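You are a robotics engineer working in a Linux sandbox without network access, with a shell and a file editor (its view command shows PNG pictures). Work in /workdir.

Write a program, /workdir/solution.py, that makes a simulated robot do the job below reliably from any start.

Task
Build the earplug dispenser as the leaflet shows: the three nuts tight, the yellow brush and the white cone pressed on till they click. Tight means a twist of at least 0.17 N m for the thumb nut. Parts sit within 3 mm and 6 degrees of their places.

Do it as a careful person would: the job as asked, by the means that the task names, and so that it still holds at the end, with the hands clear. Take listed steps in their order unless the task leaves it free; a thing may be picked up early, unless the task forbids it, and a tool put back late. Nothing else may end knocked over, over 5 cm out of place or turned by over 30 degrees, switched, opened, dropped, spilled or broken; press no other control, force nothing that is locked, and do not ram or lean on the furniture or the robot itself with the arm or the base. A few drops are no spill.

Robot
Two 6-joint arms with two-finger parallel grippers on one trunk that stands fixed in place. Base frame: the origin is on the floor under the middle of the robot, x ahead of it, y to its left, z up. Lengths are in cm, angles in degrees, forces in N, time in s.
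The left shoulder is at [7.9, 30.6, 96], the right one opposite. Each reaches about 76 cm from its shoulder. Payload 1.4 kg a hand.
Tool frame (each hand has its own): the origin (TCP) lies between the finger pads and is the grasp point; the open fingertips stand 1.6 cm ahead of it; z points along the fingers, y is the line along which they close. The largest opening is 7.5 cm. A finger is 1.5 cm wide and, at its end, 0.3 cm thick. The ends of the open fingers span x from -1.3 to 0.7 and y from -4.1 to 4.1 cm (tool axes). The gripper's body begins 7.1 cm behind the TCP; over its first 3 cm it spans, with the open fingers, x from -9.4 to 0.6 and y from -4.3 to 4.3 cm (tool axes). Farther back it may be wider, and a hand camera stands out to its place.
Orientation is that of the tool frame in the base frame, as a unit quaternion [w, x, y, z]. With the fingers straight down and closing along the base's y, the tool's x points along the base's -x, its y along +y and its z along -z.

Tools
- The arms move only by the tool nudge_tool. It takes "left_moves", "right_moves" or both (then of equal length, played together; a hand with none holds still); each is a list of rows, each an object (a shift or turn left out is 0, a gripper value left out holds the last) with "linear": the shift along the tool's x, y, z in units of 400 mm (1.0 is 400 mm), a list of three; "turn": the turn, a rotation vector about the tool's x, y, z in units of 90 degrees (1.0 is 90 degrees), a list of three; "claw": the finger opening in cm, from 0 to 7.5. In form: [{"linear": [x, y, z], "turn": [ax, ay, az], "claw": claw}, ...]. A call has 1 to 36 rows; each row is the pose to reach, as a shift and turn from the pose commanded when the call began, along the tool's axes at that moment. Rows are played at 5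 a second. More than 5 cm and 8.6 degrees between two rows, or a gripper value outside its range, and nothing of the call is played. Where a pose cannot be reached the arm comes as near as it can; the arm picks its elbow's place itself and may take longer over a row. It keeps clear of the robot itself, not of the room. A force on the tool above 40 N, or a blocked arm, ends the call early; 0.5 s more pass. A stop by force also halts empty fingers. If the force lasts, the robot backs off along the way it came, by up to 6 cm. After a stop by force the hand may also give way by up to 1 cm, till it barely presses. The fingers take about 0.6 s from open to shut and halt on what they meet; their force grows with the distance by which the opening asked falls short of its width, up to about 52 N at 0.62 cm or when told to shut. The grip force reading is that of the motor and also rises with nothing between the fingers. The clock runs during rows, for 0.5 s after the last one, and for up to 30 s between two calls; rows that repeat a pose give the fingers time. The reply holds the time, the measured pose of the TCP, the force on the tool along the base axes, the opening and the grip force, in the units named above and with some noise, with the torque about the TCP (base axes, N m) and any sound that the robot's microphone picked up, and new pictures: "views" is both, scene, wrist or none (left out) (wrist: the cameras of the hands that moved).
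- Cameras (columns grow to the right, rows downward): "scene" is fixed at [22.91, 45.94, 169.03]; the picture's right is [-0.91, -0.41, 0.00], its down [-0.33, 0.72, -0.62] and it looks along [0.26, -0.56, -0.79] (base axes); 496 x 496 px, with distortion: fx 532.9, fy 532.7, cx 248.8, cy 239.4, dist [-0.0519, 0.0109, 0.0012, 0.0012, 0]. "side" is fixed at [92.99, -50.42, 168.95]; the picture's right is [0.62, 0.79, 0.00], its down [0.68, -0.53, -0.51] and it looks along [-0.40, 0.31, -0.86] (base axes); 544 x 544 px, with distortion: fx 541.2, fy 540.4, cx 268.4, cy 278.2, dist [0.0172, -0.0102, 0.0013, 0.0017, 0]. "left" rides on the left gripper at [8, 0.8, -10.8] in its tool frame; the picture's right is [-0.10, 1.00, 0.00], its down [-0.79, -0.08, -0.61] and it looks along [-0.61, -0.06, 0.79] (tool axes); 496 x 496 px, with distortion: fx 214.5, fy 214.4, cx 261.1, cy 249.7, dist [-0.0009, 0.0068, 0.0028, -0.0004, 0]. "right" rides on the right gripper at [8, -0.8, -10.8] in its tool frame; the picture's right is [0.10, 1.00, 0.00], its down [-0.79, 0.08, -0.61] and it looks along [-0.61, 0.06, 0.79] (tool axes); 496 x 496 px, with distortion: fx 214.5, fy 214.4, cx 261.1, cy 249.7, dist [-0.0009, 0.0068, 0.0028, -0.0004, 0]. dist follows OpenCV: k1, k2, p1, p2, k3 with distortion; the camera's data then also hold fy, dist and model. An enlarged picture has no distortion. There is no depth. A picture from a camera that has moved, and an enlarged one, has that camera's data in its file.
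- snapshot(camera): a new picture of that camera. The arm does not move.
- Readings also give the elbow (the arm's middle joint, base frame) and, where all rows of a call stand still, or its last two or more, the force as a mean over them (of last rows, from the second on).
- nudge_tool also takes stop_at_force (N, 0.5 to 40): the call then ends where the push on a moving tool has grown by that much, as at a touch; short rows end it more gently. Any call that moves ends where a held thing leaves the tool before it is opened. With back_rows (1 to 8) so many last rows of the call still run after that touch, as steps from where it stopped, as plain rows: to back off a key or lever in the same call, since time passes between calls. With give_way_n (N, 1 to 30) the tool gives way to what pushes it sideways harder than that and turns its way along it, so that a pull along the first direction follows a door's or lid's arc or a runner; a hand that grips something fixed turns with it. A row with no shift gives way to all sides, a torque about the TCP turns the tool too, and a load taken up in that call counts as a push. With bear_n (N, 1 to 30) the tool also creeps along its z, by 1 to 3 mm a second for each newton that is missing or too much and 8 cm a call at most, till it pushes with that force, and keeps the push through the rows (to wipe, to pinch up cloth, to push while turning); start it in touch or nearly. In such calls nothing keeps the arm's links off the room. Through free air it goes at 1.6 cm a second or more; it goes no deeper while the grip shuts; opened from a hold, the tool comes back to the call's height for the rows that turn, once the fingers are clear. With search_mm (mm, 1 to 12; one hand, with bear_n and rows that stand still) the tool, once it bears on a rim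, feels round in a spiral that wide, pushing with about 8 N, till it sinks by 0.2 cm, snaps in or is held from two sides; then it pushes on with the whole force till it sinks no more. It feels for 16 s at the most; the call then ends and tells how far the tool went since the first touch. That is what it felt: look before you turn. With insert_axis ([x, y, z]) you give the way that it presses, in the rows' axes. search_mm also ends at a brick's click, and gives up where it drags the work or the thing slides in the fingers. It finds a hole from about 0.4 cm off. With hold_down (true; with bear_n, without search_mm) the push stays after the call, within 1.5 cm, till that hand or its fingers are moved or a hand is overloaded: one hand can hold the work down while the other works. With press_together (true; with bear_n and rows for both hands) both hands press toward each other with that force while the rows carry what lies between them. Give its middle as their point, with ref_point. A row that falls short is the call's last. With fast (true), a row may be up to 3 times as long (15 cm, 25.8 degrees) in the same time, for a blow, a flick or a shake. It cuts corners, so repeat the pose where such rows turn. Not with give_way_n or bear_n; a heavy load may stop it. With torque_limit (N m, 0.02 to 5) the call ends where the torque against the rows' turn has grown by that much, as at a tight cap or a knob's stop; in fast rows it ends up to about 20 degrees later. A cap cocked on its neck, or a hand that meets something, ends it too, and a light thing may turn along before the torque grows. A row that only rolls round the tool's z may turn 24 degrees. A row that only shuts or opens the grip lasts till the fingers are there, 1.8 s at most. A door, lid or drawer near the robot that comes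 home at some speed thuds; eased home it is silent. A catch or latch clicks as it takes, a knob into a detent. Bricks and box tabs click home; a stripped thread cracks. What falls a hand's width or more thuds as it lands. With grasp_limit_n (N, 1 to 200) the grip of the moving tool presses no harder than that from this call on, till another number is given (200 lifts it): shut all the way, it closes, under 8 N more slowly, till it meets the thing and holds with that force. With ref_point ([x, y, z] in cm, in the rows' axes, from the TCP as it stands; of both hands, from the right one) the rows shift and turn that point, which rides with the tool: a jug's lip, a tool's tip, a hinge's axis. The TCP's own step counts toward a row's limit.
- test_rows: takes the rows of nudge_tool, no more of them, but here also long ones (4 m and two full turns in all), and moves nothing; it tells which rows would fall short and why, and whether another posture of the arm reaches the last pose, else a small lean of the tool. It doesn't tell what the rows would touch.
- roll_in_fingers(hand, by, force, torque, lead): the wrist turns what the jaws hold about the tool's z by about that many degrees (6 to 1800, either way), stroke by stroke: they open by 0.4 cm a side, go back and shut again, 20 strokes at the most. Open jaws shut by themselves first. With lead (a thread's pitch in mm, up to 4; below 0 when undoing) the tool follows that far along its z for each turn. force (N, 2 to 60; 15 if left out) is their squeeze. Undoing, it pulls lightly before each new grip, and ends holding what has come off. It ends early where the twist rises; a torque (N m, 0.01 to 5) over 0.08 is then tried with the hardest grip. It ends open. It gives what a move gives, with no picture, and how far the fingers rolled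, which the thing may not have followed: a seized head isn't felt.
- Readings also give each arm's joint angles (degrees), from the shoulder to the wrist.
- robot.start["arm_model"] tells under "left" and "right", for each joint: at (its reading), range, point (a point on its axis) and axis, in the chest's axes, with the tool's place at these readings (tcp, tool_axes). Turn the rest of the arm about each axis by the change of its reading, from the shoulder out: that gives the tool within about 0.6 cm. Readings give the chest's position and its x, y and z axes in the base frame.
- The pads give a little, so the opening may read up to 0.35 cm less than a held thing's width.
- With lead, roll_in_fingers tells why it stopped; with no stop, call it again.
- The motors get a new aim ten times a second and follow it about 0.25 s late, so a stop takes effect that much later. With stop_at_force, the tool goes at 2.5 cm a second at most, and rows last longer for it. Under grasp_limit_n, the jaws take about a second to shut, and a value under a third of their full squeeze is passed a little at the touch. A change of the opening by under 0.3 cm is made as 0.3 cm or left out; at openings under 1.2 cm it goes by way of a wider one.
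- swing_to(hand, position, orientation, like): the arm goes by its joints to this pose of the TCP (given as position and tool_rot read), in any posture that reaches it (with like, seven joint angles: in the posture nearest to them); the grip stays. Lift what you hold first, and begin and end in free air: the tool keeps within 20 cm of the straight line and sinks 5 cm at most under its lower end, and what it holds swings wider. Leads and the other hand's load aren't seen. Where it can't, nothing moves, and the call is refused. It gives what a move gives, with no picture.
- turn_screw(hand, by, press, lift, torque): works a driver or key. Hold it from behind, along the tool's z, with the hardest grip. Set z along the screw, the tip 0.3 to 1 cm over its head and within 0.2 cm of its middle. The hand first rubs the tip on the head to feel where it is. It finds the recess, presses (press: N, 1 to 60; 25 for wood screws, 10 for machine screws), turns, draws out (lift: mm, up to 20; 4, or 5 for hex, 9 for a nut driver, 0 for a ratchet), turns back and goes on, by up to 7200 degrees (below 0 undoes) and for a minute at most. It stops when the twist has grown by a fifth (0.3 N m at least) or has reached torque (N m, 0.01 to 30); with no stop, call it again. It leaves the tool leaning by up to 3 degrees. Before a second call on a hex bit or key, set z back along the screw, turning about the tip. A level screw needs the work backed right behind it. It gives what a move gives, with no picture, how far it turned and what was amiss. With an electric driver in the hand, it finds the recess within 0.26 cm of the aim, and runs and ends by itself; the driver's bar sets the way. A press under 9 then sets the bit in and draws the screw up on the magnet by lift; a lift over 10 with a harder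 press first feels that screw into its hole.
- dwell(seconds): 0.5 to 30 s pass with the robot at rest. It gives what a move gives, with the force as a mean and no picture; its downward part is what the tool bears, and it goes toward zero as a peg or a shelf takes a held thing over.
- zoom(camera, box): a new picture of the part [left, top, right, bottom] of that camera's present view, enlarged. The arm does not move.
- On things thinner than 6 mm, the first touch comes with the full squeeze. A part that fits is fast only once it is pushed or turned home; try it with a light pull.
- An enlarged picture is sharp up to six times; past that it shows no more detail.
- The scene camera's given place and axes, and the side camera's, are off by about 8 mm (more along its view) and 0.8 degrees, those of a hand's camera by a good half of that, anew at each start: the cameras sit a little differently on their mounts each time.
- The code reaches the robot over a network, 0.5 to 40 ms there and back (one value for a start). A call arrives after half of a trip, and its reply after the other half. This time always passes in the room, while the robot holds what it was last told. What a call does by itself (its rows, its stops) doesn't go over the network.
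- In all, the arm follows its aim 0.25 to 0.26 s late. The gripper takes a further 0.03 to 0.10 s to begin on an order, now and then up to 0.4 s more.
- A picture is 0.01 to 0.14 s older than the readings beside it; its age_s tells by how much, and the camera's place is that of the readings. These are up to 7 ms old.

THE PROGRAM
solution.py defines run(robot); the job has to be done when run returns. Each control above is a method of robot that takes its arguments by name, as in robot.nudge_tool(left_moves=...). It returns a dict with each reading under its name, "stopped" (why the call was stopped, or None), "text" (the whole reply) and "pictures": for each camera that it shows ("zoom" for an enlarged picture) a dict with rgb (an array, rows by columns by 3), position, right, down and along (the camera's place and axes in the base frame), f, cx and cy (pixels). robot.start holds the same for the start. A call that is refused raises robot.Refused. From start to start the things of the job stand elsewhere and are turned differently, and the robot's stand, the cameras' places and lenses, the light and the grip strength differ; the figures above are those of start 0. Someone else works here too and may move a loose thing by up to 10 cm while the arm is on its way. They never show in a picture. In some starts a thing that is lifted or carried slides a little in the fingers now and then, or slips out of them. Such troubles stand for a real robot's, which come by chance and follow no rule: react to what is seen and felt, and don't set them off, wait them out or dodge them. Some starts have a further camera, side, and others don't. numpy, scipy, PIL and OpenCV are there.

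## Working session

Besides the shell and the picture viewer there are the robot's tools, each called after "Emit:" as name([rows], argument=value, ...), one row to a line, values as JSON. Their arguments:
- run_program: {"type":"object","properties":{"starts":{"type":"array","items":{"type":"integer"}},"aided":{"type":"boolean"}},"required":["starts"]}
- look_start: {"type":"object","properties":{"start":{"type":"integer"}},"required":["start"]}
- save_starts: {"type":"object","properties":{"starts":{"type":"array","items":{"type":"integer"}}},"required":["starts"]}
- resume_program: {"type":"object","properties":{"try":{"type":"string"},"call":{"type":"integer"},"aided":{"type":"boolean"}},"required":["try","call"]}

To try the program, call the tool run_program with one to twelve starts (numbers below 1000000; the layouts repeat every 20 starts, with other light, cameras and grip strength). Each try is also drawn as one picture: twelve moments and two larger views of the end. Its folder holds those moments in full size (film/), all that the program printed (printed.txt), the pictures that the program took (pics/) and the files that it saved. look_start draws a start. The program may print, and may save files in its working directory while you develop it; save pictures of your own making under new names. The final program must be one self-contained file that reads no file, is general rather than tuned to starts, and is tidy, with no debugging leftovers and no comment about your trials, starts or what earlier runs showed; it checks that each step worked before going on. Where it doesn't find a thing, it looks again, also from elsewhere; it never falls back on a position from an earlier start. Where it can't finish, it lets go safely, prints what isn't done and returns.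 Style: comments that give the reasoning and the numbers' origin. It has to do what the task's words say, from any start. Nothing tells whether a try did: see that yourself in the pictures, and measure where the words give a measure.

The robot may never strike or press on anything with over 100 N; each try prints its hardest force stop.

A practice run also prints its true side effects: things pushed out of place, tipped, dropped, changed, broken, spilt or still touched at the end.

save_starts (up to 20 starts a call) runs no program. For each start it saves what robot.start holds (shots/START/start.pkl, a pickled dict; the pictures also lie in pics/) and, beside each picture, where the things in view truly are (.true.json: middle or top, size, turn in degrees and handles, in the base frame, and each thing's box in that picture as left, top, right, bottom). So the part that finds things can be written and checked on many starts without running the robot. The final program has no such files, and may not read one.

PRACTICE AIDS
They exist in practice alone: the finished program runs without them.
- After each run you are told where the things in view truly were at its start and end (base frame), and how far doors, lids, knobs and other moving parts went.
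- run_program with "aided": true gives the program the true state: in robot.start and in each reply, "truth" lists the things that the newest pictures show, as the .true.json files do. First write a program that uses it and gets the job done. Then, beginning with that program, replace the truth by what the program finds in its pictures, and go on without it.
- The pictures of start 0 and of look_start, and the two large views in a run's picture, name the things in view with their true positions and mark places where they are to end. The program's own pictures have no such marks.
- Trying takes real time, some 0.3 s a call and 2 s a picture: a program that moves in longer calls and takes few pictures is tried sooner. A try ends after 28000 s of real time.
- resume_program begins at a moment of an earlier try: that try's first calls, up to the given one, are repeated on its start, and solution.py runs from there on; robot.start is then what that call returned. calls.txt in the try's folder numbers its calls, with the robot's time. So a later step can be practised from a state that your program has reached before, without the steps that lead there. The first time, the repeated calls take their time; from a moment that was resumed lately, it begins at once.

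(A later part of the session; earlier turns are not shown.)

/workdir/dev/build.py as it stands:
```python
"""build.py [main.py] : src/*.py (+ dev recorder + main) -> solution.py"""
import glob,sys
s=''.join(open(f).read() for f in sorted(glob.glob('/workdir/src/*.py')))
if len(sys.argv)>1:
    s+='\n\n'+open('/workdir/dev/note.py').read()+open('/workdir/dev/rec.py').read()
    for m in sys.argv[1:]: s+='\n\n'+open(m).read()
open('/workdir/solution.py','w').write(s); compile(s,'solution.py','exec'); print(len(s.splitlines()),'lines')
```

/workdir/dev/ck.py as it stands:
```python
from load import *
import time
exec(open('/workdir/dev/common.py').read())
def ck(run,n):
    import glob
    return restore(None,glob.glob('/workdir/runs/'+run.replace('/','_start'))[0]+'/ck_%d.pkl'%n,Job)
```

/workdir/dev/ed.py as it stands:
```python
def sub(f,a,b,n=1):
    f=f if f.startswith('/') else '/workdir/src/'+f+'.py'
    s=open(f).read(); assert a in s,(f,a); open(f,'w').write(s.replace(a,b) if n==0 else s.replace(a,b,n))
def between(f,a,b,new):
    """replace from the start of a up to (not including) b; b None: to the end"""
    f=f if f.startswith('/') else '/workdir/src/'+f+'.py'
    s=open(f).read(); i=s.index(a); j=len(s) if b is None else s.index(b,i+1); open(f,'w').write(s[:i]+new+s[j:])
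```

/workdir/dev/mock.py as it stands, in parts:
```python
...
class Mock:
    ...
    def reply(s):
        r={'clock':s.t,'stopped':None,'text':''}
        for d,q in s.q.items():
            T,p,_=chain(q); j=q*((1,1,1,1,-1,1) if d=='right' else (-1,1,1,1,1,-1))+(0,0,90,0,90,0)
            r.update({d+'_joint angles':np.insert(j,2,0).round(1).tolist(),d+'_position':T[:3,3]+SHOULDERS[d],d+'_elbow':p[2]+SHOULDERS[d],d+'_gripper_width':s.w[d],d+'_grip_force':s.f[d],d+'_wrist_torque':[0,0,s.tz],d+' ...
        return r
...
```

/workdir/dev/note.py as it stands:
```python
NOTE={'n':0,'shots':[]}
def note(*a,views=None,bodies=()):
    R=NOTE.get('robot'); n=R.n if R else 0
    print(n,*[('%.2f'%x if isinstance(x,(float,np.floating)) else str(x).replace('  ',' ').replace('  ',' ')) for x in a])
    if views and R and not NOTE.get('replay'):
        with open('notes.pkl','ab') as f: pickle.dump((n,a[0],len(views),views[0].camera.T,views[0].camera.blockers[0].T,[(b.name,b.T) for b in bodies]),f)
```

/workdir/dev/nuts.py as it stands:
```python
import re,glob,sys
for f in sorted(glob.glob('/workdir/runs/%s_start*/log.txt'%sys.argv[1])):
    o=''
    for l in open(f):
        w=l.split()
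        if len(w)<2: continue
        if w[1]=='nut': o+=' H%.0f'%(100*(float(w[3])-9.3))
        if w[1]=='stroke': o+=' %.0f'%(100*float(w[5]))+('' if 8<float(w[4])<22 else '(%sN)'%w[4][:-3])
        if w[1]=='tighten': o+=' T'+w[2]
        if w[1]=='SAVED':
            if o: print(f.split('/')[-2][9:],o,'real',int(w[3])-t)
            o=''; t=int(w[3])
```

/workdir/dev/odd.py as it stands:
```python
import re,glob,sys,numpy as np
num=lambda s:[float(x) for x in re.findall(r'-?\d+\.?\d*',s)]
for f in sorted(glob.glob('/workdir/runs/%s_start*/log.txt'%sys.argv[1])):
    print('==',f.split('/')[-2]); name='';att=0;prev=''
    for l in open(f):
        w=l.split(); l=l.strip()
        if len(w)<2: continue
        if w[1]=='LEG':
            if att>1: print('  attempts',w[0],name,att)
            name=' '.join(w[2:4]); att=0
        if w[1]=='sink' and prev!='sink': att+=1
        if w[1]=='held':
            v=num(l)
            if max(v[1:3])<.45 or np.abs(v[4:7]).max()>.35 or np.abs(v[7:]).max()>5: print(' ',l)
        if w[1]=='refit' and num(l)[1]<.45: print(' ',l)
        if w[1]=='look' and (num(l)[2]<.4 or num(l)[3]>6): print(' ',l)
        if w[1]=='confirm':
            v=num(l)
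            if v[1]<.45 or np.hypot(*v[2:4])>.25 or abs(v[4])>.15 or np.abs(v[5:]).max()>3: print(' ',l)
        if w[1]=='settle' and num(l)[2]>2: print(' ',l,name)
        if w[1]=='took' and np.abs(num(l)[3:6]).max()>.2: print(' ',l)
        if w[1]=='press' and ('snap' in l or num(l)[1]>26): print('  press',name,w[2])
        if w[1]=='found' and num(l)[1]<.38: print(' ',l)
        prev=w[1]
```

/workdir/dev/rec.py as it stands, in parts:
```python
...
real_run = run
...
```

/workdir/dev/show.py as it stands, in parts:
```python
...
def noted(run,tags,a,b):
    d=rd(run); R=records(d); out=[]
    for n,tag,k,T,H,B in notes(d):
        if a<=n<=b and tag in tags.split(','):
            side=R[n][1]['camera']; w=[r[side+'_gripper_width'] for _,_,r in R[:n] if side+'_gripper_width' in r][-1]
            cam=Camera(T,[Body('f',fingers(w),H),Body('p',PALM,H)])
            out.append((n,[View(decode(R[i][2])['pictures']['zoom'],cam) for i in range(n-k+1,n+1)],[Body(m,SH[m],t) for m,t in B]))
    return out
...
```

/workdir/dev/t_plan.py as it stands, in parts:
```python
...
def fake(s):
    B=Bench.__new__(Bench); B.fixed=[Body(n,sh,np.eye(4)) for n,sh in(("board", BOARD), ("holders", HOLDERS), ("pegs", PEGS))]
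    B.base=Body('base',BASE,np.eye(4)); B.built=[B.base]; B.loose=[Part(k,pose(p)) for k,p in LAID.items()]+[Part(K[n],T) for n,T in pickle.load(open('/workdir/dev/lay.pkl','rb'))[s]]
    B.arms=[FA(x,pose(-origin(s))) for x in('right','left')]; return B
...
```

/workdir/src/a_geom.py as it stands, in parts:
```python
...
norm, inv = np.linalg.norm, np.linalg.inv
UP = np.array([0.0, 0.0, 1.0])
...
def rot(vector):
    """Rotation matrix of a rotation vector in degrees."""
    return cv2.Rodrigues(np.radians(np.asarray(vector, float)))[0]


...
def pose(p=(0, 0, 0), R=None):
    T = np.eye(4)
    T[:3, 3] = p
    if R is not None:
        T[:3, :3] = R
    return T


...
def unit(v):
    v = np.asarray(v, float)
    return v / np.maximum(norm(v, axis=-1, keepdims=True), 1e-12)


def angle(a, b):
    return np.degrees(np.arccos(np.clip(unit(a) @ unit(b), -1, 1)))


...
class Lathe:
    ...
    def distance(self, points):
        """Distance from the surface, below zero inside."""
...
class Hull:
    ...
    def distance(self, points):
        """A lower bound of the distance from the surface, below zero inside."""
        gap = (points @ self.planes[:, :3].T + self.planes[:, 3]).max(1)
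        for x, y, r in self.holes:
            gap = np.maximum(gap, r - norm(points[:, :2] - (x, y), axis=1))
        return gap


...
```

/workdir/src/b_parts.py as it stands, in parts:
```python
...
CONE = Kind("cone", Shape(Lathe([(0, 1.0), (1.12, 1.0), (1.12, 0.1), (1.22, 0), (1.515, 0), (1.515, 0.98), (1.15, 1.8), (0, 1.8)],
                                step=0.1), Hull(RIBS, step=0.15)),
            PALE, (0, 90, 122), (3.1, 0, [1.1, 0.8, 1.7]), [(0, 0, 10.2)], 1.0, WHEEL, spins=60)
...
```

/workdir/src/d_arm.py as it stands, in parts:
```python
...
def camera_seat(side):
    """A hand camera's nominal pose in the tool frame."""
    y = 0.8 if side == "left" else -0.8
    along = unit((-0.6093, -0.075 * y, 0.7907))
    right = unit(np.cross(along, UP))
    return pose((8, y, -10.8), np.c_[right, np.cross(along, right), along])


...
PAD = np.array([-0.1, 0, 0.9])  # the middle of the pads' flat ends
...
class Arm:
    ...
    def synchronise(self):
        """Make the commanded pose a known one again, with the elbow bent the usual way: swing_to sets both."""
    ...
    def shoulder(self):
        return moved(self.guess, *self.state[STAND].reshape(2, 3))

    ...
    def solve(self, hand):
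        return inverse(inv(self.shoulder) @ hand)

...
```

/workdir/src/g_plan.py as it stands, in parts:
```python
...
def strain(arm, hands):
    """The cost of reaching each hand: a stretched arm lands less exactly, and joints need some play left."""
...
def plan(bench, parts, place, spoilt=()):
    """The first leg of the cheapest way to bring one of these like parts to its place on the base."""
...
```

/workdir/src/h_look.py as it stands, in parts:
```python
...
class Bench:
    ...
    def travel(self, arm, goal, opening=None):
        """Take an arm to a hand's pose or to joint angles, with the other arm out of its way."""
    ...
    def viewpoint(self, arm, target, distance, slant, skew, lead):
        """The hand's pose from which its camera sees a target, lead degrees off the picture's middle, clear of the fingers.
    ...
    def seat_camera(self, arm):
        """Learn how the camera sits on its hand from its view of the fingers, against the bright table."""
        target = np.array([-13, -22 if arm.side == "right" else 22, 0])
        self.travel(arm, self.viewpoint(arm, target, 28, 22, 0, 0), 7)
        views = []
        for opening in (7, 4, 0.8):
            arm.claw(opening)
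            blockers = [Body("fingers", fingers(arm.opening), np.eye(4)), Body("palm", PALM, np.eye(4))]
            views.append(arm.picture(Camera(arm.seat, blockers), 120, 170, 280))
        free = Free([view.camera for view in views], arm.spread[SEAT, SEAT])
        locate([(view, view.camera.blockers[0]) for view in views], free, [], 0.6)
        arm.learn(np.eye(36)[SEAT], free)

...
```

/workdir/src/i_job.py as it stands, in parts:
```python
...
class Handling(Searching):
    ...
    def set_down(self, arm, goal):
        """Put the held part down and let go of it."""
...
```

```bash
cd /workdir/dev; cat > s_.py <<'E'
from ed import *
sub('h_look','''        target = np.array([-13, -22 if arm.side == "right" else 22, 0])
        self.travel(arm, self.viewpoint(arm, target, 28, 22, 0, 0), 7)
''','''        foot = arm.shoulder[:3, 3] * (1, 1, 0)
        out = (-13, -22 if arm.side == "right" else 22, 0) - foot
        self.travel(arm, self.viewpoint(arm, foot + min(norm(out), 41) * unit(out), 28, 25, 0, 0), 7)
''')
E
python s_.py; cat > s_.py <<'E'
from t_plan import *
for s in (0,3,6):
    B=fake(s)
    for A in B.arms:
        A.camera_seat=camera_seat(A.side); foot=A.shoulder[:3,3]*(1,1,0); out=(-13, -22 if A.side == "right" else 22, 0)-foot
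        H=[B.viewpoint(A,foot+min(norm(out),41)*unit(out),28,25,0,0)]
        print(s,A.side,[(round(angle(h[:3,2],-UP)),A.solve(h),h[:3,3],round(float(strain(A,h)),1)) for h in H])
E
python s_.py; cat > s_.py <<'E'
from mock import *
from show import noted
# look_at_held / suits / set_down / synchronise on recorded views
B=ck('028/152',1016); R=B.robot=Mock(B)
for a in B.arms: a.robot=R
def sw(**k):
    print(k); return R.reply()
R.swing_to=sw
for A in B.arms: A.synchronise(); print(A.reply[A.side+'_joint angles'])
A=B.arms[0]
L=plan(B,[p for p in B.loose if p.kind is CONE],np.array(CONE.places[0])); print(L.cost,L.last,L.goal[:3,3],A.solve(L.goal@L.grasp))
A.held=L.part; A.grip=A.taken=inv(L.grasp); R.w['right']=2.9
V=noted('028/152','held',1037,1037)[0][1]; B.look=lambda *a,**k:V
B.set_down(A,L.goal)
A.held=L.part; A.grip=pose(PAD)@pose(R=rot((0,40,0)))@pose(-PAD)@A.taken; R.w['right']=2.9
B.set_down(A,L.goal); print(L.part.T)
E
python s_.py; timeout 250 python mock.py 2>&1 | grep -E "tighten|TROUBLE|Error" | cut -c1-150
```

```text
0 right [(13, (array([ -4.36,  41.49, -16.  ,  77.25,   0.24,   1.05]), np.float64(-6.642679748634087)), array([-20.49, -20.48,  13.08]), 0.5)]
0 left [(13, (array([-26.54,  41.49, -16.  ,  77.25,  -0.24,  -1.05]), np.float64(-6.642679748634087)), array([-24.12,  26.41,  13.08]), 0.5)]
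3 right [(13, (array([-11.02,  41.49, -16.  ,  77.25,   0.24,   1.05]), np.float64(-6.642679748634087)), array([-21.01, -19.46,  13.08]), 0.5)]
3 left [(13, (array([-31.84,  41.49, -16.  ,  77.25,  -0.24,  -1.05]), np.float64(-6.642679748634087)), array([-25.69,  28.62,  13.08]), 0.5)]
6 right [(13, (array([-33.81,  24.18,  11.56,  67.01,   0.29,   1.29]), np.float64(-14.092320197809784)), array([-17.79, -17.65,  13.08]), 0.0)]
6 left [(13, (array([-53.43,  41.49, -16.  ,  77.25,  -0.24,  -1.05]), np.float64(-6.642679748634087)), array([-19.51,  29.13,  13.08]), 0.5)]
{'hand': 'right', 'position': [62.03368491289499, -14.658150780543885, 88.51345393918511], 'orientation': [np.float64(0.38975581460992925), np.float64(0.34683146984490687), np.float64(0.8394485490982616), np.float64(-0.15206732035449144)], 'like': [24.260275316456482, 62.877748345192416, 0.0, 37.68107129086045, 55.80641710575124, 134.81063475256087, 59.29749158225297]}
[24.3, 62.9, 0.0, 37.7, 55.8, 134.8, 59.3]
{'hand': 'left', 'position': [23.484132181824858, 41.08689468320872, 103.21896156145662], 'orientation': [np.float64(0.10628156936209536), np.float64(-0.26346703372979563), np.float64(0.957119830999334), np.float64(0.056665503256913746)], 'like': [-29.905256366005304, -15.57323588609166, 0.0, 105.20152304355345, 76.90716603324994, 93.21191244146023, 0.4968365542663858]}
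[-29.9, -15.6, 0.0, 105.2, 76.9, 93.2, 0.5]
12.889759926420618 False [-16.  13.   0.] (array([ 58.67,  67.32,  19.24, -76.19, -73.9 ,   9.66]), np.float64(-16.571401863663333))
0 held cone 0.01 0.00 0.00 [-0. 0. 0.] [-0. 0. -0.]
0 settle 3 6.12
0 down 1.78 [ 0.36 0.03 1.78 0.21 -1.41 -2.01] [0, 0, 0]
0 down 0.72 [ 0.35 0.48 0.72 -0.07 -0.83 0.62] [0, 0, 0]
0 down 0.48 [ 0.25 0.17 0.48 -0.6 -0.81 0.09] [0, 0, 0]
0 held cone 0.06 0.04 -0.00 [0.4 0. 0.43] [ 0. 40. 0.]
0 settle 3 5.27
0 down 1.64 [ 0.23 0.06 1.62 0.02 -1.08 -2.33] [0, 0, 0]
0 down 0.82 [ 0.72 0.29 0.81 0.38 -0.95 0.11] [0, 0, 0]
0 down 0.40 [ 0.35 0.15 0.39 -0.81 -0.54 -0.12] [0, 0, 0]
[[ -0.26   0.76   0.59 -16.13]
 [ -0.96  -0.18  -0.19  13.6 ]
 [ -0.03  -0.62   0.78   0.92]
 [  0.     0.     0.     1.  ]]
0 tighten 28 [0.12 0.22 0.27 0.32 0.36] 2.35
0 tighten 95 [0. 0. 0. 0. 0. 0. 0.] 2.35
0 tighten 77 [0. 0. 0. 0.08 0.17 0.22 0.27 0.32 0.37] 2.35
0 tighten 125 [0. 0. 0. 0. 0. 0. 0. 0.04 0.19] 2.35
0 tighten 12 [0.28 0.33] 2.35
0 tighten 75 [0. 0. 0. 0. 0. 0.] 2.35
0 tighten 75 [0. 0. 0. 0. 0.07 0.15] 2.35
0 tighten 16 [0.25 0.3 0.34] 2.35
0 tighten 62 [0. 0. 0.09 0.18 0.23 0.28 0.33 0.38] 2.35
0 tighten 24 [0.16 0.26 0.3 0.35] 2.35
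```

```bash
cd /workdir; cat > dev/main.py <<'E'
SCREW=False
def main(robot):
    real_run(robot)
E
python dev/build.py dev/common.py dev/main.py
```

```text
2273 lines
```

Emit:
run_program(starts=[155,147,150,149,154,153,157,158])

```text
start 155: the program ran to its end; ended at 794 s after 467 calls; force stops 0; side effects: none; picture: runs/029_start155/film.png
truly, at the start (base frame, cm): catch cup middle [46.5, -2.0, 76.4], turned -90.0 degrees; long sleeve middle [47.6, -8.6, 77.3], turned -125.0 degrees; long sleeve middle [48.2, 25.0, 76.2], turned 167.0 degrees; long sleeve middle [42.1, 19.2, 77.3], turned 33.0 degrees; axle plate middle [62.6, 2.0, 77.1], turned -90.0 degrees; glide ring middle [54.0, 15.5, 76.2], turned -90.0 degrees; dosing wheel middle [65.0, 15.0, 77.5], turned -90.0 degrees; short sleeve middle [74.8, -22.1, 75.5], turned -104.0 degrees; short sleeve middle [47.0, -19.4, 76.6], turned -20.0 degrees; short sleeve middle [50.5, -40.5, 76.6], turned -90.0 degrees; collar plate middle [62.6, -35.5, 76.0], turned -90.0 degrees; hopper tube middle [75.7, -47.3, 78.5], turned 166.0 degrees; hopper lid middle [56.4, -54.0, 76.6], turned 0.0 degrees; sign card middle [45.0, -11.5, 77.2], turned -90.0 degrees; thumb nut middle [45.7, -24.3, 75.9], turned 43.0 degrees; thumb nut middle [44.8, -35.5, 75.9], turned -90.0 degrees
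truly, at the end (base frame, cm): catch cup middle [58.6, -17.0, 77.2], turned -110.0 degrees; long sleeve middle [67.6, -17.0, 78.1], turned -135.0 degrees; long sleeve middle [58.9, -23.3, 78.1], turned 145.0 degrees; long sleeve middle [58.8, -10.8, 78.1], turned 9.0 degrees; axle plate middle [62.7, -17.1, 82.3], turned -90.0 degrees; glide ring middle [54.0, 15.5, 76.2], turned -90.0 degrees; dosing wheel middle [65.0, 15.0, 77.5], turned -90.0 degrees; short sleeve middle [75.9, -22.6, 75.5], turned -110.0 degrees; short sleeve middle [67.7, -17.0, 82.4], turned -16.0 degrees; short sleeve middle [58.9, -10.9, 82.4], turned -55.0 degrees; collar plate middle [62.6, -35.5, 76.0], turned -90.0 degrees; hopper tube middle [75.7, -47.3, 78.5], turned 166.0 degrees; hopper lid middle [56.4, -54.0, 76.6], turned 0.0 degrees; sign card middle [45.0, -11.5, 77.2], turned -90.0 degrees; thumb nut middle [45.7, -24.3, 75.9], turned 43.0 degrees; thumb nut middle [44.8, -35.5, 75.9], turned -90.0 degrees
 real 2194 {'zoom': (194, 256), 'swing_to': (3, 3), 'nudge_tool': (270, 1342)}

start 147: the program ran to its end; ended at 1301 s after 781 calls; force stops 0; side effects: none; picture: runs/029_start147/film.png
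truly, at the start (base frame, cm): catch cup middle [46.5, 3.0, 76.4], turned -90.0 degrees; long sleeve middle [43.9, 16.5, 77.3], turned 154.0 degrees; long sleeve middle [55.7, 29.2, 76.2], turned 88.0 degrees; long sleeve middle [48.4, 27.7, 76.2], turned -44.0 degrees; axle plate middle [62.6, 7.0, 77.1], turned -90.0 degrees; glide ring middle [54.0, 20.5, 76.2], turned -90.0 degrees; dosing wheel middle [65.0, 20.0, 77.5], turned -90.0 degrees; short sleeve middle [45.7, -13.5, 76.6], turned -107.0 degrees; short sleeve middle [48.6, -30.9, 76.6], turned 86.0 degrees; short sleeve middle [50.5, -35.5, 76.6], turned -90.0 degrees; collar plate middle [62.6, -30.5, 76.0], turned -90.0 degrees; hopper tube middle [75.4, -46.6, 78.5], turned 85.0 degrees; hopper lid middle [55.1, -47.1, 76.6], turned -151.0 degrees; sign card middle [45.0, -6.5, 77.2], turned -90.0 degrees; thumb nut middle [42.2, -31.0, 75.9], turned -50.0 degrees; thumb nut middle [40.1, -20.4, 75.2], turned 93.0 degrees
truly, at the end (base frame, cm): catch cup middle [58.4, -12.1, 77.2], turned -109.0 degrees; long sleeve middle [67.8, -12.0, 78.1], turned 117.0 degrees; long sleeve middle [58.9, -18.2, 78.1], turned 27.0 degrees; long sleeve middle [58.9, -5.8, 78.1], turned -74.0 degrees; axle plate middle [62.6, -12.1, 82.3], turned -90.0 degrees; glide ring middle [61.1, -12.1, 81.2], turned -119.0 degrees; dosing wheel middle [61.0, -12.1, 83.9], turned -90.0 degrees; short sleeve middle [67.7, -12.1, 82.4], turned -113.0 degrees; short sleeve middle [58.8, -5.9, 82.4], turned 114.0 degrees; short sleeve middle [58.9, -18.3, 82.4], turned -74.0 degrees; collar plate middle [62.6, -12.1, 84.7], turned -90.0 degrees; hopper tube middle [61.1, -12.1, 88.4], turned 129.0 degrees; hopper lid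 middle [61.1, -12.1, 93.1], turned -118.0 degrees; sign card middle [52.8, -6.6, 78.0], turned -90.0 degrees; thumb nut middle [58.9, -5.9, 85.8], turned 10.0 degrees; thumb nut middle [58.9, -18.3, 85.8], turned -49.0 degrees
 real 3291 {'zoom': (312, 464), 'swing_to': (2, 2), 'nudge_tool': (467, 2148)}

start 150: the program ran to its end; ended at 1459 s after 816 calls; force stops 0; side effects: none; picture: runs/029_start150/film.png
truly, at the start (base frame, cm): catch cup middle [46.5, 3.0, 76.4], turned -90.0 degrees; long sleeve middle [74.0, 22.2, 76.2], turned 69.0 degrees; long sleeve middle [56.1, 28.4, 74.8], turned -4.0 degrees; long sleeve middle [44.4, 22.5, 77.3], turned -78.0 degrees; axle plate middle [62.6, 7.0, 77.1], turned -90.0 degrees; glide ring middle [54.0, 20.5, 76.2], turned -90.0 degrees; dosing wheel middle [65.0, 20.0, 77.5], turned -90.0 degrees; short sleeve middle [47.0, -23.5, 76.6], turned 23.0 degrees; short sleeve middle [43.5, -26.1, 76.6], turned -112.0 degrees; short sleeve middle [50.5, -35.5, 76.6], turned -90.0 degrees; collar plate middle [62.6, -30.5, 76.0], turned -90.0 degrees; hopper tube middle [69.7, -48.5, 78.9], turned 66.0 degrees; hopper lid middle [55.0, -44.5, 76.6], turned -90.0 degrees; sign card middle [45.0, -6.5, 77.2], turned -90.0 degrees; thumb nut middle [43.5, -19.3, 75.9], turned -123.0 degrees; thumb nut middle [44.8, -30.5, 75.9], turned -90.0 degrees
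truly, at the end (base frame, cm): catch cup middle [58.2, -12.1, 77.2], turned -111.0 degrees; long sleeve middle [58.7, -5.8, 78.1], turned 48.0 degrees; long sleeve middle [58.7, -18.2, 78.1], turned 69.0 degrees; long sleeve middle [67.5, -12.1, 78.1], turned -119.0 degrees; axle plate middle [62.5, -12.0, 82.3], turned -90.0 degrees; glide ring middle [60.9, -12.0, 81.2], turned -120.0 degrees; dosing wheel middle [60.9, -12.0, 83.9], turned -89.0 degrees; short sleeve middle [67.5, -12.1, 82.4], turned 31.0 degrees; short sleeve middle [58.8, -5.8, 82.4], turned -92.0 degrees; short sleeve middle [58.7, -18.2, 82.4], turned -75.0 degrees; collar plate middle [62.6, -12.0, 84.7], turned -90.0 degrees; hopper tube middle [60.9, -11.9, 88.4], turned 85.0 degrees; hopper lid middle [60.9, -12.0, 93.1], turned -57.0 degrees; sign card middle [52.7, -6.5, 78.0], turned -90.0 degrees; thumb nut middle [67.6, -12.1, 85.8], turned -127.0 degrees; thumb nut middle [58.7, -18.2, 85.8], turned -77.0 degrees
 real 3656 {'zoom': (336, 527), 'swing_to': (2, 2), 'nudge_tool': (478, 2431)}

start 149: the program ran to its end; ended at 894 s after 530 calls; force stops 0; side effects: none; picture: runs/029_start149/film.png
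truly, at the start (base frame, cm): catch cup middle [31.5, -12.0, 76.4], turned -90.0 degrees; long sleeve middle [32.2, 12.6, 76.2], turned -161.0 degrees; long sleeve middle [27.5, -18.7, 77.3], turned 52.0 degrees; long sleeve middle [35.4, 12.7, 76.2], turned 177.0 degrees; axle plate middle [47.6, -8.0, 77.1], turned -90.0 degrees; glide ring middle [39.0, 5.5, 76.2], turned -90.0 degrees; dosing wheel middle [50.0, 5.0, 77.5], turned -90.0 degrees; short sleeve middle [29.7, -28.7, 76.6], turned -2.0 degrees; short sleeve middle [31.1, -46.4, 76.6], turned -57.0 degrees; short sleeve middle [23.9, -50.9, 74.8], turned 87.0 degrees; collar plate middle [47.6, -45.5, 76.0], turned -90.0 degrees; hopper tube middle [60.7, -59.2, 78.5], turned -27.0 degrees; hopper lid middle [40.0, -59.5, 76.6], turned -90.0 degrees; sign card middle [30.0, -21.5, 77.2], turned -90.0 degrees; thumb nut middle [24.2, -29.8, 74.8], turned -109.0 degrees; thumb nut middle [26.7, -45.3, 75.9], turned -66.0 degrees
truly, at the end (base frame, cm): catch cup middle [43.4, -27.0, 77.2], turned -135.0 degrees; long sleeve middle [52.7, -27.0, 78.1], turned 150.0 degrees; long sleeve middle [43.8, -33.1, 78.1], turned -28.0 degrees; long sleeve middle [43.8, -20.8, 78.1], turned 139.0 degrees; axle plate middle [47.5, -27.0, 82.3], turned -90.0 degrees; glide ring middle [45.9, -27.0, 81.2], turned -130.0 degrees; dosing wheel middle [46.0, -27.0, 83.9], turned -90.0 degrees; short sleeve middle [43.8, -20.7, 82.4], turned -40.0 degrees; short sleeve middle [52.6, -27.0, 82.4], turned 4.0 degrees; short sleeve middle [43.8, -33.2, 82.4], turned -97.0 degrees; collar plate middle [47.5, -27.0, 84.7], turned -90.0 degrees; hopper tube middle [60.7, -59.2, 78.5], turned -27.0 degrees; hopper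 lid middle [40.0, -59.5, 76.6], turned -90.0 degrees; sign card middle [30.0, -21.5, 77.2], turned -90.0 degrees; thumb nut middle [24.2, -29.8, 74.8], turned -109.0 degrees; thumb nut middle [43.8, -20.8, 85.8], turned -15.0 degrees
 real 2289 {'zoom': (232, 333), 'swing_to': (10, 10), 'nudge_tool': (288, 1316)}

start 154: the program ran to its end; ended at 1364 s after 799 calls; force stops 0; side effects: none; picture: runs/029_start154/film.png
truly, at the start (base frame, cm): catch cup middle [46.5, 3.0, 76.4], turned -90.0 degrees; long sleeve middle [46.8, 24.8, 77.3], turned -82.0 degrees; long sleeve middle [43.7, 28.4, 74.8], turned 178.0 degrees; long sleeve middle [39.9, 22.5, 76.2], turned -8.0 degrees; axle plate middle [62.6, 7.0, 77.1], turned -90.0 degrees; glide ring middle [54.0, 20.5, 76.2], turned -90.0 degrees; dosing wheel middle [65.0, 20.0, 77.5], turned -90.0 degrees; short sleeve middle [50.5, -25.5, 76.6], turned -90.0 degrees; short sleeve middle [74.8, -34.1, 75.5], turned -108.0 degrees; short sleeve middle [54.0, -36.4, 76.6], turned -17.0 degrees; collar plate middle [62.6, -30.5, 76.0], turned -90.0 degrees; hopper tube middle [67.9, -46.5, 79.1], turned -59.0 degrees; hopper lid middle [49.2, -51.0, 76.4], turned -71.0 degrees; sign card middle [45.0, -6.5, 77.2], turned -90.0 degrees; thumb nut middle [45.9, -21.4, 75.9], turned -30.0 degrees; thumb nut middle [40.0, -21.6, 75.2], turned 90.0 degrees
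truly, at the end (base frame, cm): catch cup middle [58.3, -12.1, 77.2], turned -111.0 degrees; long sleeve middle [58.8, -5.8, 78.1], turned -112.0 degrees; long sleeve middle [58.9, -18.3, 78.1], turned -44.0 degrees; long sleeve middle [67.6, -12.0, 78.1], turned -49.0 degrees; axle plate middle [62.6, -12.0, 82.3], turned -90.0 degrees; dosing wheel middle [61.0, -12.0, 83.9], turned -91.0 degrees; short sleeve middle [67.6, -12.0, 82.4], turned -83.0 degrees; short sleeve middle [58.9, -18.2, 82.4], turned -115.0 degrees; short sleeve middle [58.8, -5.8, 82.4], turned 11.0 degrees; collar plate middle [62.7, -12.0, 84.7], turned -90.0 degrees; hopper tube middle [61.2, -12.0, 88.4], turned -19.0 degrees; hopper lid middle [61.3, -12.0, 93.1], turned -16.0 degrees; sign card middle [52.7, -6.6, 78.0], turned -90.0 degrees; thumb nut middle [67.6, -12.0, 85.8], turned -25.0 degrees; thumb nut middle [58.9, -18.2, 85.8], turned -70.0 degrees; thumb nut middle [58.8, -5.8, 85.8], turned -25.0 degrees
 real 3676 {'zoom': (314, 447), 'swing_to': (2, 2), 'nudge_tool': (483, 2567)}

start 153: the program ran to its end; ended at 1059 s after 633 calls; force stops 1, the hardest at 40 N; side effects: none; picture: runs/029_start153/film.png
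truly, at the start (base frame, cm): catch cup middle [46.5, 3.0, 76.4], turned -90.0 degrees; long sleeve middle [46.6, 31.3, 76.2], turned 45.0 degrees; long sleeve middle [47.9, -6.5, 77.3], turned 36.0 degrees; long sleeve middle [40.7, 30.5, 76.2], turned -150.0 degrees; axle plate middle [62.6, 7.0, 77.1], turned -90.0 degrees; glide ring middle [54.0, 20.5, 76.2], turned -90.0 degrees; dosing wheel middle [65.0, 20.0, 77.5], turned -90.0 degrees; short sleeve middle [47.2, -31.6, 76.6], turned -50.0 degrees; short sleeve middle [50.5, -30.5, 76.6], turned -90.0 degrees; short sleeve middle [50.5, -35.5, 76.6], turned -90.0 degrees; collar plate middle [62.6, -30.5, 76.0], turned -90.0 degrees; hopper tube middle [72.4, -52.2, 78.6], turned 116.0 degrees; hopper lid middle [55.0, -44.5, 76.6], turned -90.0 degrees; sign card middle [45.0, -6.5, 77.2], turned -90.0 degrees; thumb nut middle [46.1, -13.6, 75.9], turned 38.0 degrees; thumb nut middle [74.5, -21.7, 74.8], turned 101.0 degrees
truly, at the end (base frame, cm): catch cup middle [58.7, -12.0, 77.2], turned -108.0 degrees; long sleeve middle [58.9, -6.0, 78.1], turned 13.0 degrees; long sleeve middle [67.9, -12.0, 78.1], turned 35.0 degrees; long sleeve middle [59.3, -18.4, 78.1], turned 169.0 degrees; axle plate middle [62.9, -12.1, 82.3], turned -88.0 degrees; glide ring middle [52.6, 21.0, 76.4], turned -133.0 degrees; dosing wheel middle [65.0, 20.0, 77.5], turned -90.0 degrees; short sleeve middle [67.9, -12.0, 82.4], turned -31.0 degrees; short sleeve middle [59.0, -6.1, 82.4], turned -69.0 degrees; short sleeve middle [59.3, -18.4, 82.4], turned -72.0 degrees; collar plate middle [62.6, -30.5, 76.0], turned -90.0 degrees; hopper tube middle [72.4, -52.2, 78.5], turned 116.0 degrees; hopper lid middle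 [55.0, -44.5, 76.6], turned -90.0 degrees; sign card middle [45.0, -6.5, 77.2], turned -90.0 degrees; thumb nut middle [46.1, -13.6, 75.9], turned 38.0 degrees; thumb nut middle [74.5, -21.7, 74.8], turned 101.0 degrees
 real 2511 {'zoom': (306, 411), 'swing_to': (3, 6), 'nudge_tool': (324, 1431)}

start 157: the program ran to its end; ended at 1384 s after 810 calls; force stops 0; side effects: none; picture: runs/029_start157/film.png
truly, at the start (base frame, cm): catch cup middle [46.5, 3.0, 76.4], turned -90.0 degrees; long sleeve middle [44.4, 12.1, 77.3], turned 133.0 degrees; long sleeve middle [52.6, 30.4, 76.2], turned -72.0 degrees; long sleeve middle [47.9, -6.6, 77.3], turned 7.0 degrees; axle plate middle [62.6, 7.0, 77.1], turned -90.0 degrees; glide ring middle [54.0, 20.5, 76.2], turned -90.0 degrees; dosing wheel middle [65.0, 20.0, 77.5], turned -90.0 degrees; short sleeve middle [47.2, -13.7, 76.6], turned 145.0 degrees; short sleeve middle [39.1, -25.8, 74.8], turned 86.0 degrees; short sleeve middle [50.5, -35.5, 76.6], turned -90.0 degrees; collar plate middle [62.6, -30.5, 76.0], turned -90.0 degrees; hopper tube middle [68.0, -47.6, 79.1], turned 2.0 degrees; hopper lid middle [53.6, -53.5, 76.0], turned -178.0 degrees; sign card middle [45.0, -6.5, 77.2], turned -90.0 degrees; thumb nut middle [40.5, -12.4, 75.2], turned -106.0 degrees; thumb nut middle [44.8, -30.5, 75.9], turned -90.0 degrees
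truly, at the end (base frame, cm): catch cup middle [58.5, -12.0, 77.2], turned -111.0 degrees; long sleeve middle [67.6, -12.1, 78.1], turned 107.0 degrees; long sleeve middle [58.8, -18.2, 78.1], turned -129.0 degrees; long sleeve middle [58.8, -5.8, 78.1], turned 6.0 degrees; axle plate middle [62.5, -12.1, 82.3], turned -90.0 degrees; glide ring middle [61.0, -12.1, 81.2], turned -120.0 degrees; dosing wheel middle [60.9, -12.1, 83.9], turned -90.0 degrees; short sleeve middle [67.6, -12.1, 82.4], turned 144.0 degrees; short sleeve middle [58.8, -18.3, 82.4], turned 53.0 degrees; short sleeve middle [58.8, -5.9, 82.4], turned -59.0 degrees; collar plate middle [62.6, -12.1, 84.7], turned -90.0 degrees; hopper tube middle [61.1, -12.2, 88.4], turned 40.0 degrees; hopper lid middle [61.1, -12.2, 93.1], turned -126.0 degrees; sign card middle [52.7, -6.5, 78.0], turned -90.0 degrees; thumb nut middle [58.8, -18.2, 85.8], turned -104.0 degrees; thumb nut middle [67.6, -12.0, 85.8], turned -72.0 degrees
 real 3698 {'zoom': (310, 449), 'swing_to': (2, 2), 'nudge_tool': (498, 2565)}

start 158: the program ran to its end; ended at 1187 s after 703 calls; force stops 0; side effects: none; picture: runs/029_start158/film.png
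truly, at the start (base frame, cm): catch cup middle [31.5, -12.0, 76.4], turned -90.0 degrees; long sleeve middle [58.0, 7.3, 76.2], turned 127.0 degrees; long sleeve middle [34.4, 14.4, 76.2], turned -128.0 degrees; long sleeve middle [25.8, 11.7, 76.2], turned -49.0 degrees; axle plate middle [47.6, -8.0, 77.1], turned -90.0 degrees; glide ring middle [39.0, 5.5, 76.2], turned -90.0 degrees; dosing wheel middle [50.0, 5.0, 77.5], turned -90.0 degrees; short sleeve middle [59.1, -48.9, 75.5], turned 83.0 degrees; short sleeve middle [58.7, -35.0, 75.5], turned -106.0 degrees; short sleeve middle [35.5, -50.5, 76.6], turned -90.0 degrees; collar plate middle [47.6, -45.5, 76.0], turned -90.0 degrees; hopper tube middle [58.5, -63.3, 78.6], turned -46.0 degrees; hopper lid middle [31.6, -59.6, 76.6], turned 21.0 degrees; sign card middle [30.0, -21.5, 77.2], turned -90.0 degrees; thumb nut middle [28.0, -46.2, 75.9], turned 61.0 degrees; thumb nut middle [59.4, -38.8, 74.8], turned 63.0 degrees
truly, at the end (base frame, cm): catch cup middle [43.6, -27.1, 77.2], turned -110.0 degrees; long sleeve middle [43.9, -20.9, 78.1], turned 99.0 degrees; long sleeve middle [52.7, -27.1, 78.1], turned 177.0 degrees; long sleeve middle [43.9, -33.3, 78.1], turned 160.0 degrees; axle plate middle [47.5, -27.1, 82.3], turned -90.0 degrees; glide ring middle [45.9, -27.1, 81.2], turned -130.0 degrees; dosing wheel middle [45.9, -27.1, 83.9], turned -90.0 degrees; short sleeve middle [43.8, -20.9, 82.4], turned 117.0 degrees; short sleeve middle [43.8, -33.2, 82.4], turned -122.0 degrees; short sleeve middle [52.6, -27.1, 82.4], turned -46.0 degrees; collar plate middle [47.5, -27.0, 84.7], turned -90.0 degrees; hopper tube middle [46.0, -27.0, 88.4], turned -17.0 degrees; hopper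 lid middle [46.0, -26.9, 93.1], turned 75.0 degrees; sign card middle [37.8, -21.5, 78.0], turned -90.0 degrees; thumb nut middle [43.8, -33.3, 85.8], turned 176.0 degrees; thumb nut middle [52.6, -27.1, 85.8], turned 71.0 degrees
 real 2935 {'zoom': (314, 489), 'swing_to': (2, 2), 'nudge_tool': (387, 1787)}
```

```bash
cd /workdir; rm -rf runs/*/pics; for f in runs/029_start*/log.txt; do echo $f; grep -E "TROUBLE|STOP|Error|Stopped|Not done|is built" $f | cut -c1-160 | head -14; done
```

```text
runs/029_start147/log.txt
246 TROUBLE the axle plate is not where it was seen
The dispenser is built.
runs/029_start149/log.txt
506 STOP ["right hand out of reach, approached as far as the arm can: row 10 (row 10: the arm would meet the robot's body; short by 1.4 cm and 1.0 degrees)"]
507 TROUBLE the right arm fell short
509 STOP ["right hand out of reach, approached as far as the arm can: row 5 (row 5: the arm would meet the robot's body; short by 1.6 cm and 1.0 degrees)"]
510 TROUBLE the right arm fell short
512 STOP ["right hand out of reach, approached as far as the arm can: row 5 (row 5: the arm would meet the robot's body; short by 1.5 cm and 0.0 degrees)"]
513 TROUBLE the right arm fell short
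515 STOP ["right hand out of reach, approached as far as the arm can: row 5 (row 5: the arm would meet the robot's body; short by 1.7 cm and 0.0 degrees)"]
516 TROUBLE the right arm fell short
518 STOP ["right hand out of reach, approached as far as the arm can: row 5 (row 5: the arm would meet the robot's body; short by 1.4 cm and 0.0 degrees)"]
519 TROUBLE the right arm fell short
521 STOP ["right hand out of reach, approached as far as the arm can: row 5 (row 5: the arm would meet the robot's body; short by 1.6 cm and 0.0 degrees)"]
522 TROUBLE the right arm fell short
524 STOP ["right hand out of reach, approached as far as the arm can: row 5 (row 5: the arm would meet the robot's body; short by 1.7 cm and 0.0 degrees)"]
525 TROUBLE the right arm fell short
runs/029_start150/log.txt
620 TROUBLE the brush is not where it was seen
The dispenser is built.
runs/029_start153/log.txt
388 STOP ['stops so far: 1, the hardest at 40 N', 'stopped in row 1 (right hand): the force on the tool passed its limit at 40 N (the readings are from after th
390 TROUBLE the fingers missed the glide ring
481 TROUBLE the fingers missed the glide ring
498 TROUBLE the fingers missed the glide ring
515 TROUBLE the fingers missed the glide ring
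546 TROUBLE the fingers missed the glide ring
592 TROUBLE the fingers missed the glide ring
610 TROUBLE the fingers missed the glide ring
631 TROUBLE the fingers missed the glide ring
Stopped: the fingers missed the glide ring.
Not done: glide ring, wheel, collar plate, thumb nut, thumb nut, thumb nut, brush, cone, card, tube, lid.
runs/029_start154/log.txt
The dispenser is built.
runs/029_start155/log.txt
229 STOP ['stopped in row 6 (right hand): the held thing left the tool; the commanded pose is now the measured one']
230 TROUBLE the axle plate slipped out of the fingers
419 TROUBLE the short sleeve would not go in
432 TROUBLE the short sleeve can't be reached
433 TROUBLE the short sleeve can't be reached
440 TROUBLE the short sleeve can't be reached
450 TROUBLE the short sleeve can't be reached
451 TROUBLE the short sleeve can't be reached
458 TROUBLE the short sleeve can't be reached
465 TROUBLE the short sleeve can't be reached
Stopped: the short sleeve can't be reached.
Not done: short sleeve, glide ring, wheel, collar plate, thumb nut, thumb nut, thumb nut, brush, cone, card, tube, lid.
runs/029_start157/log.txt
The dispenser is built.
runs/029_start158/log.txt
101 TROUBLE the cup is not where it was seen
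The dispenser is built.
```

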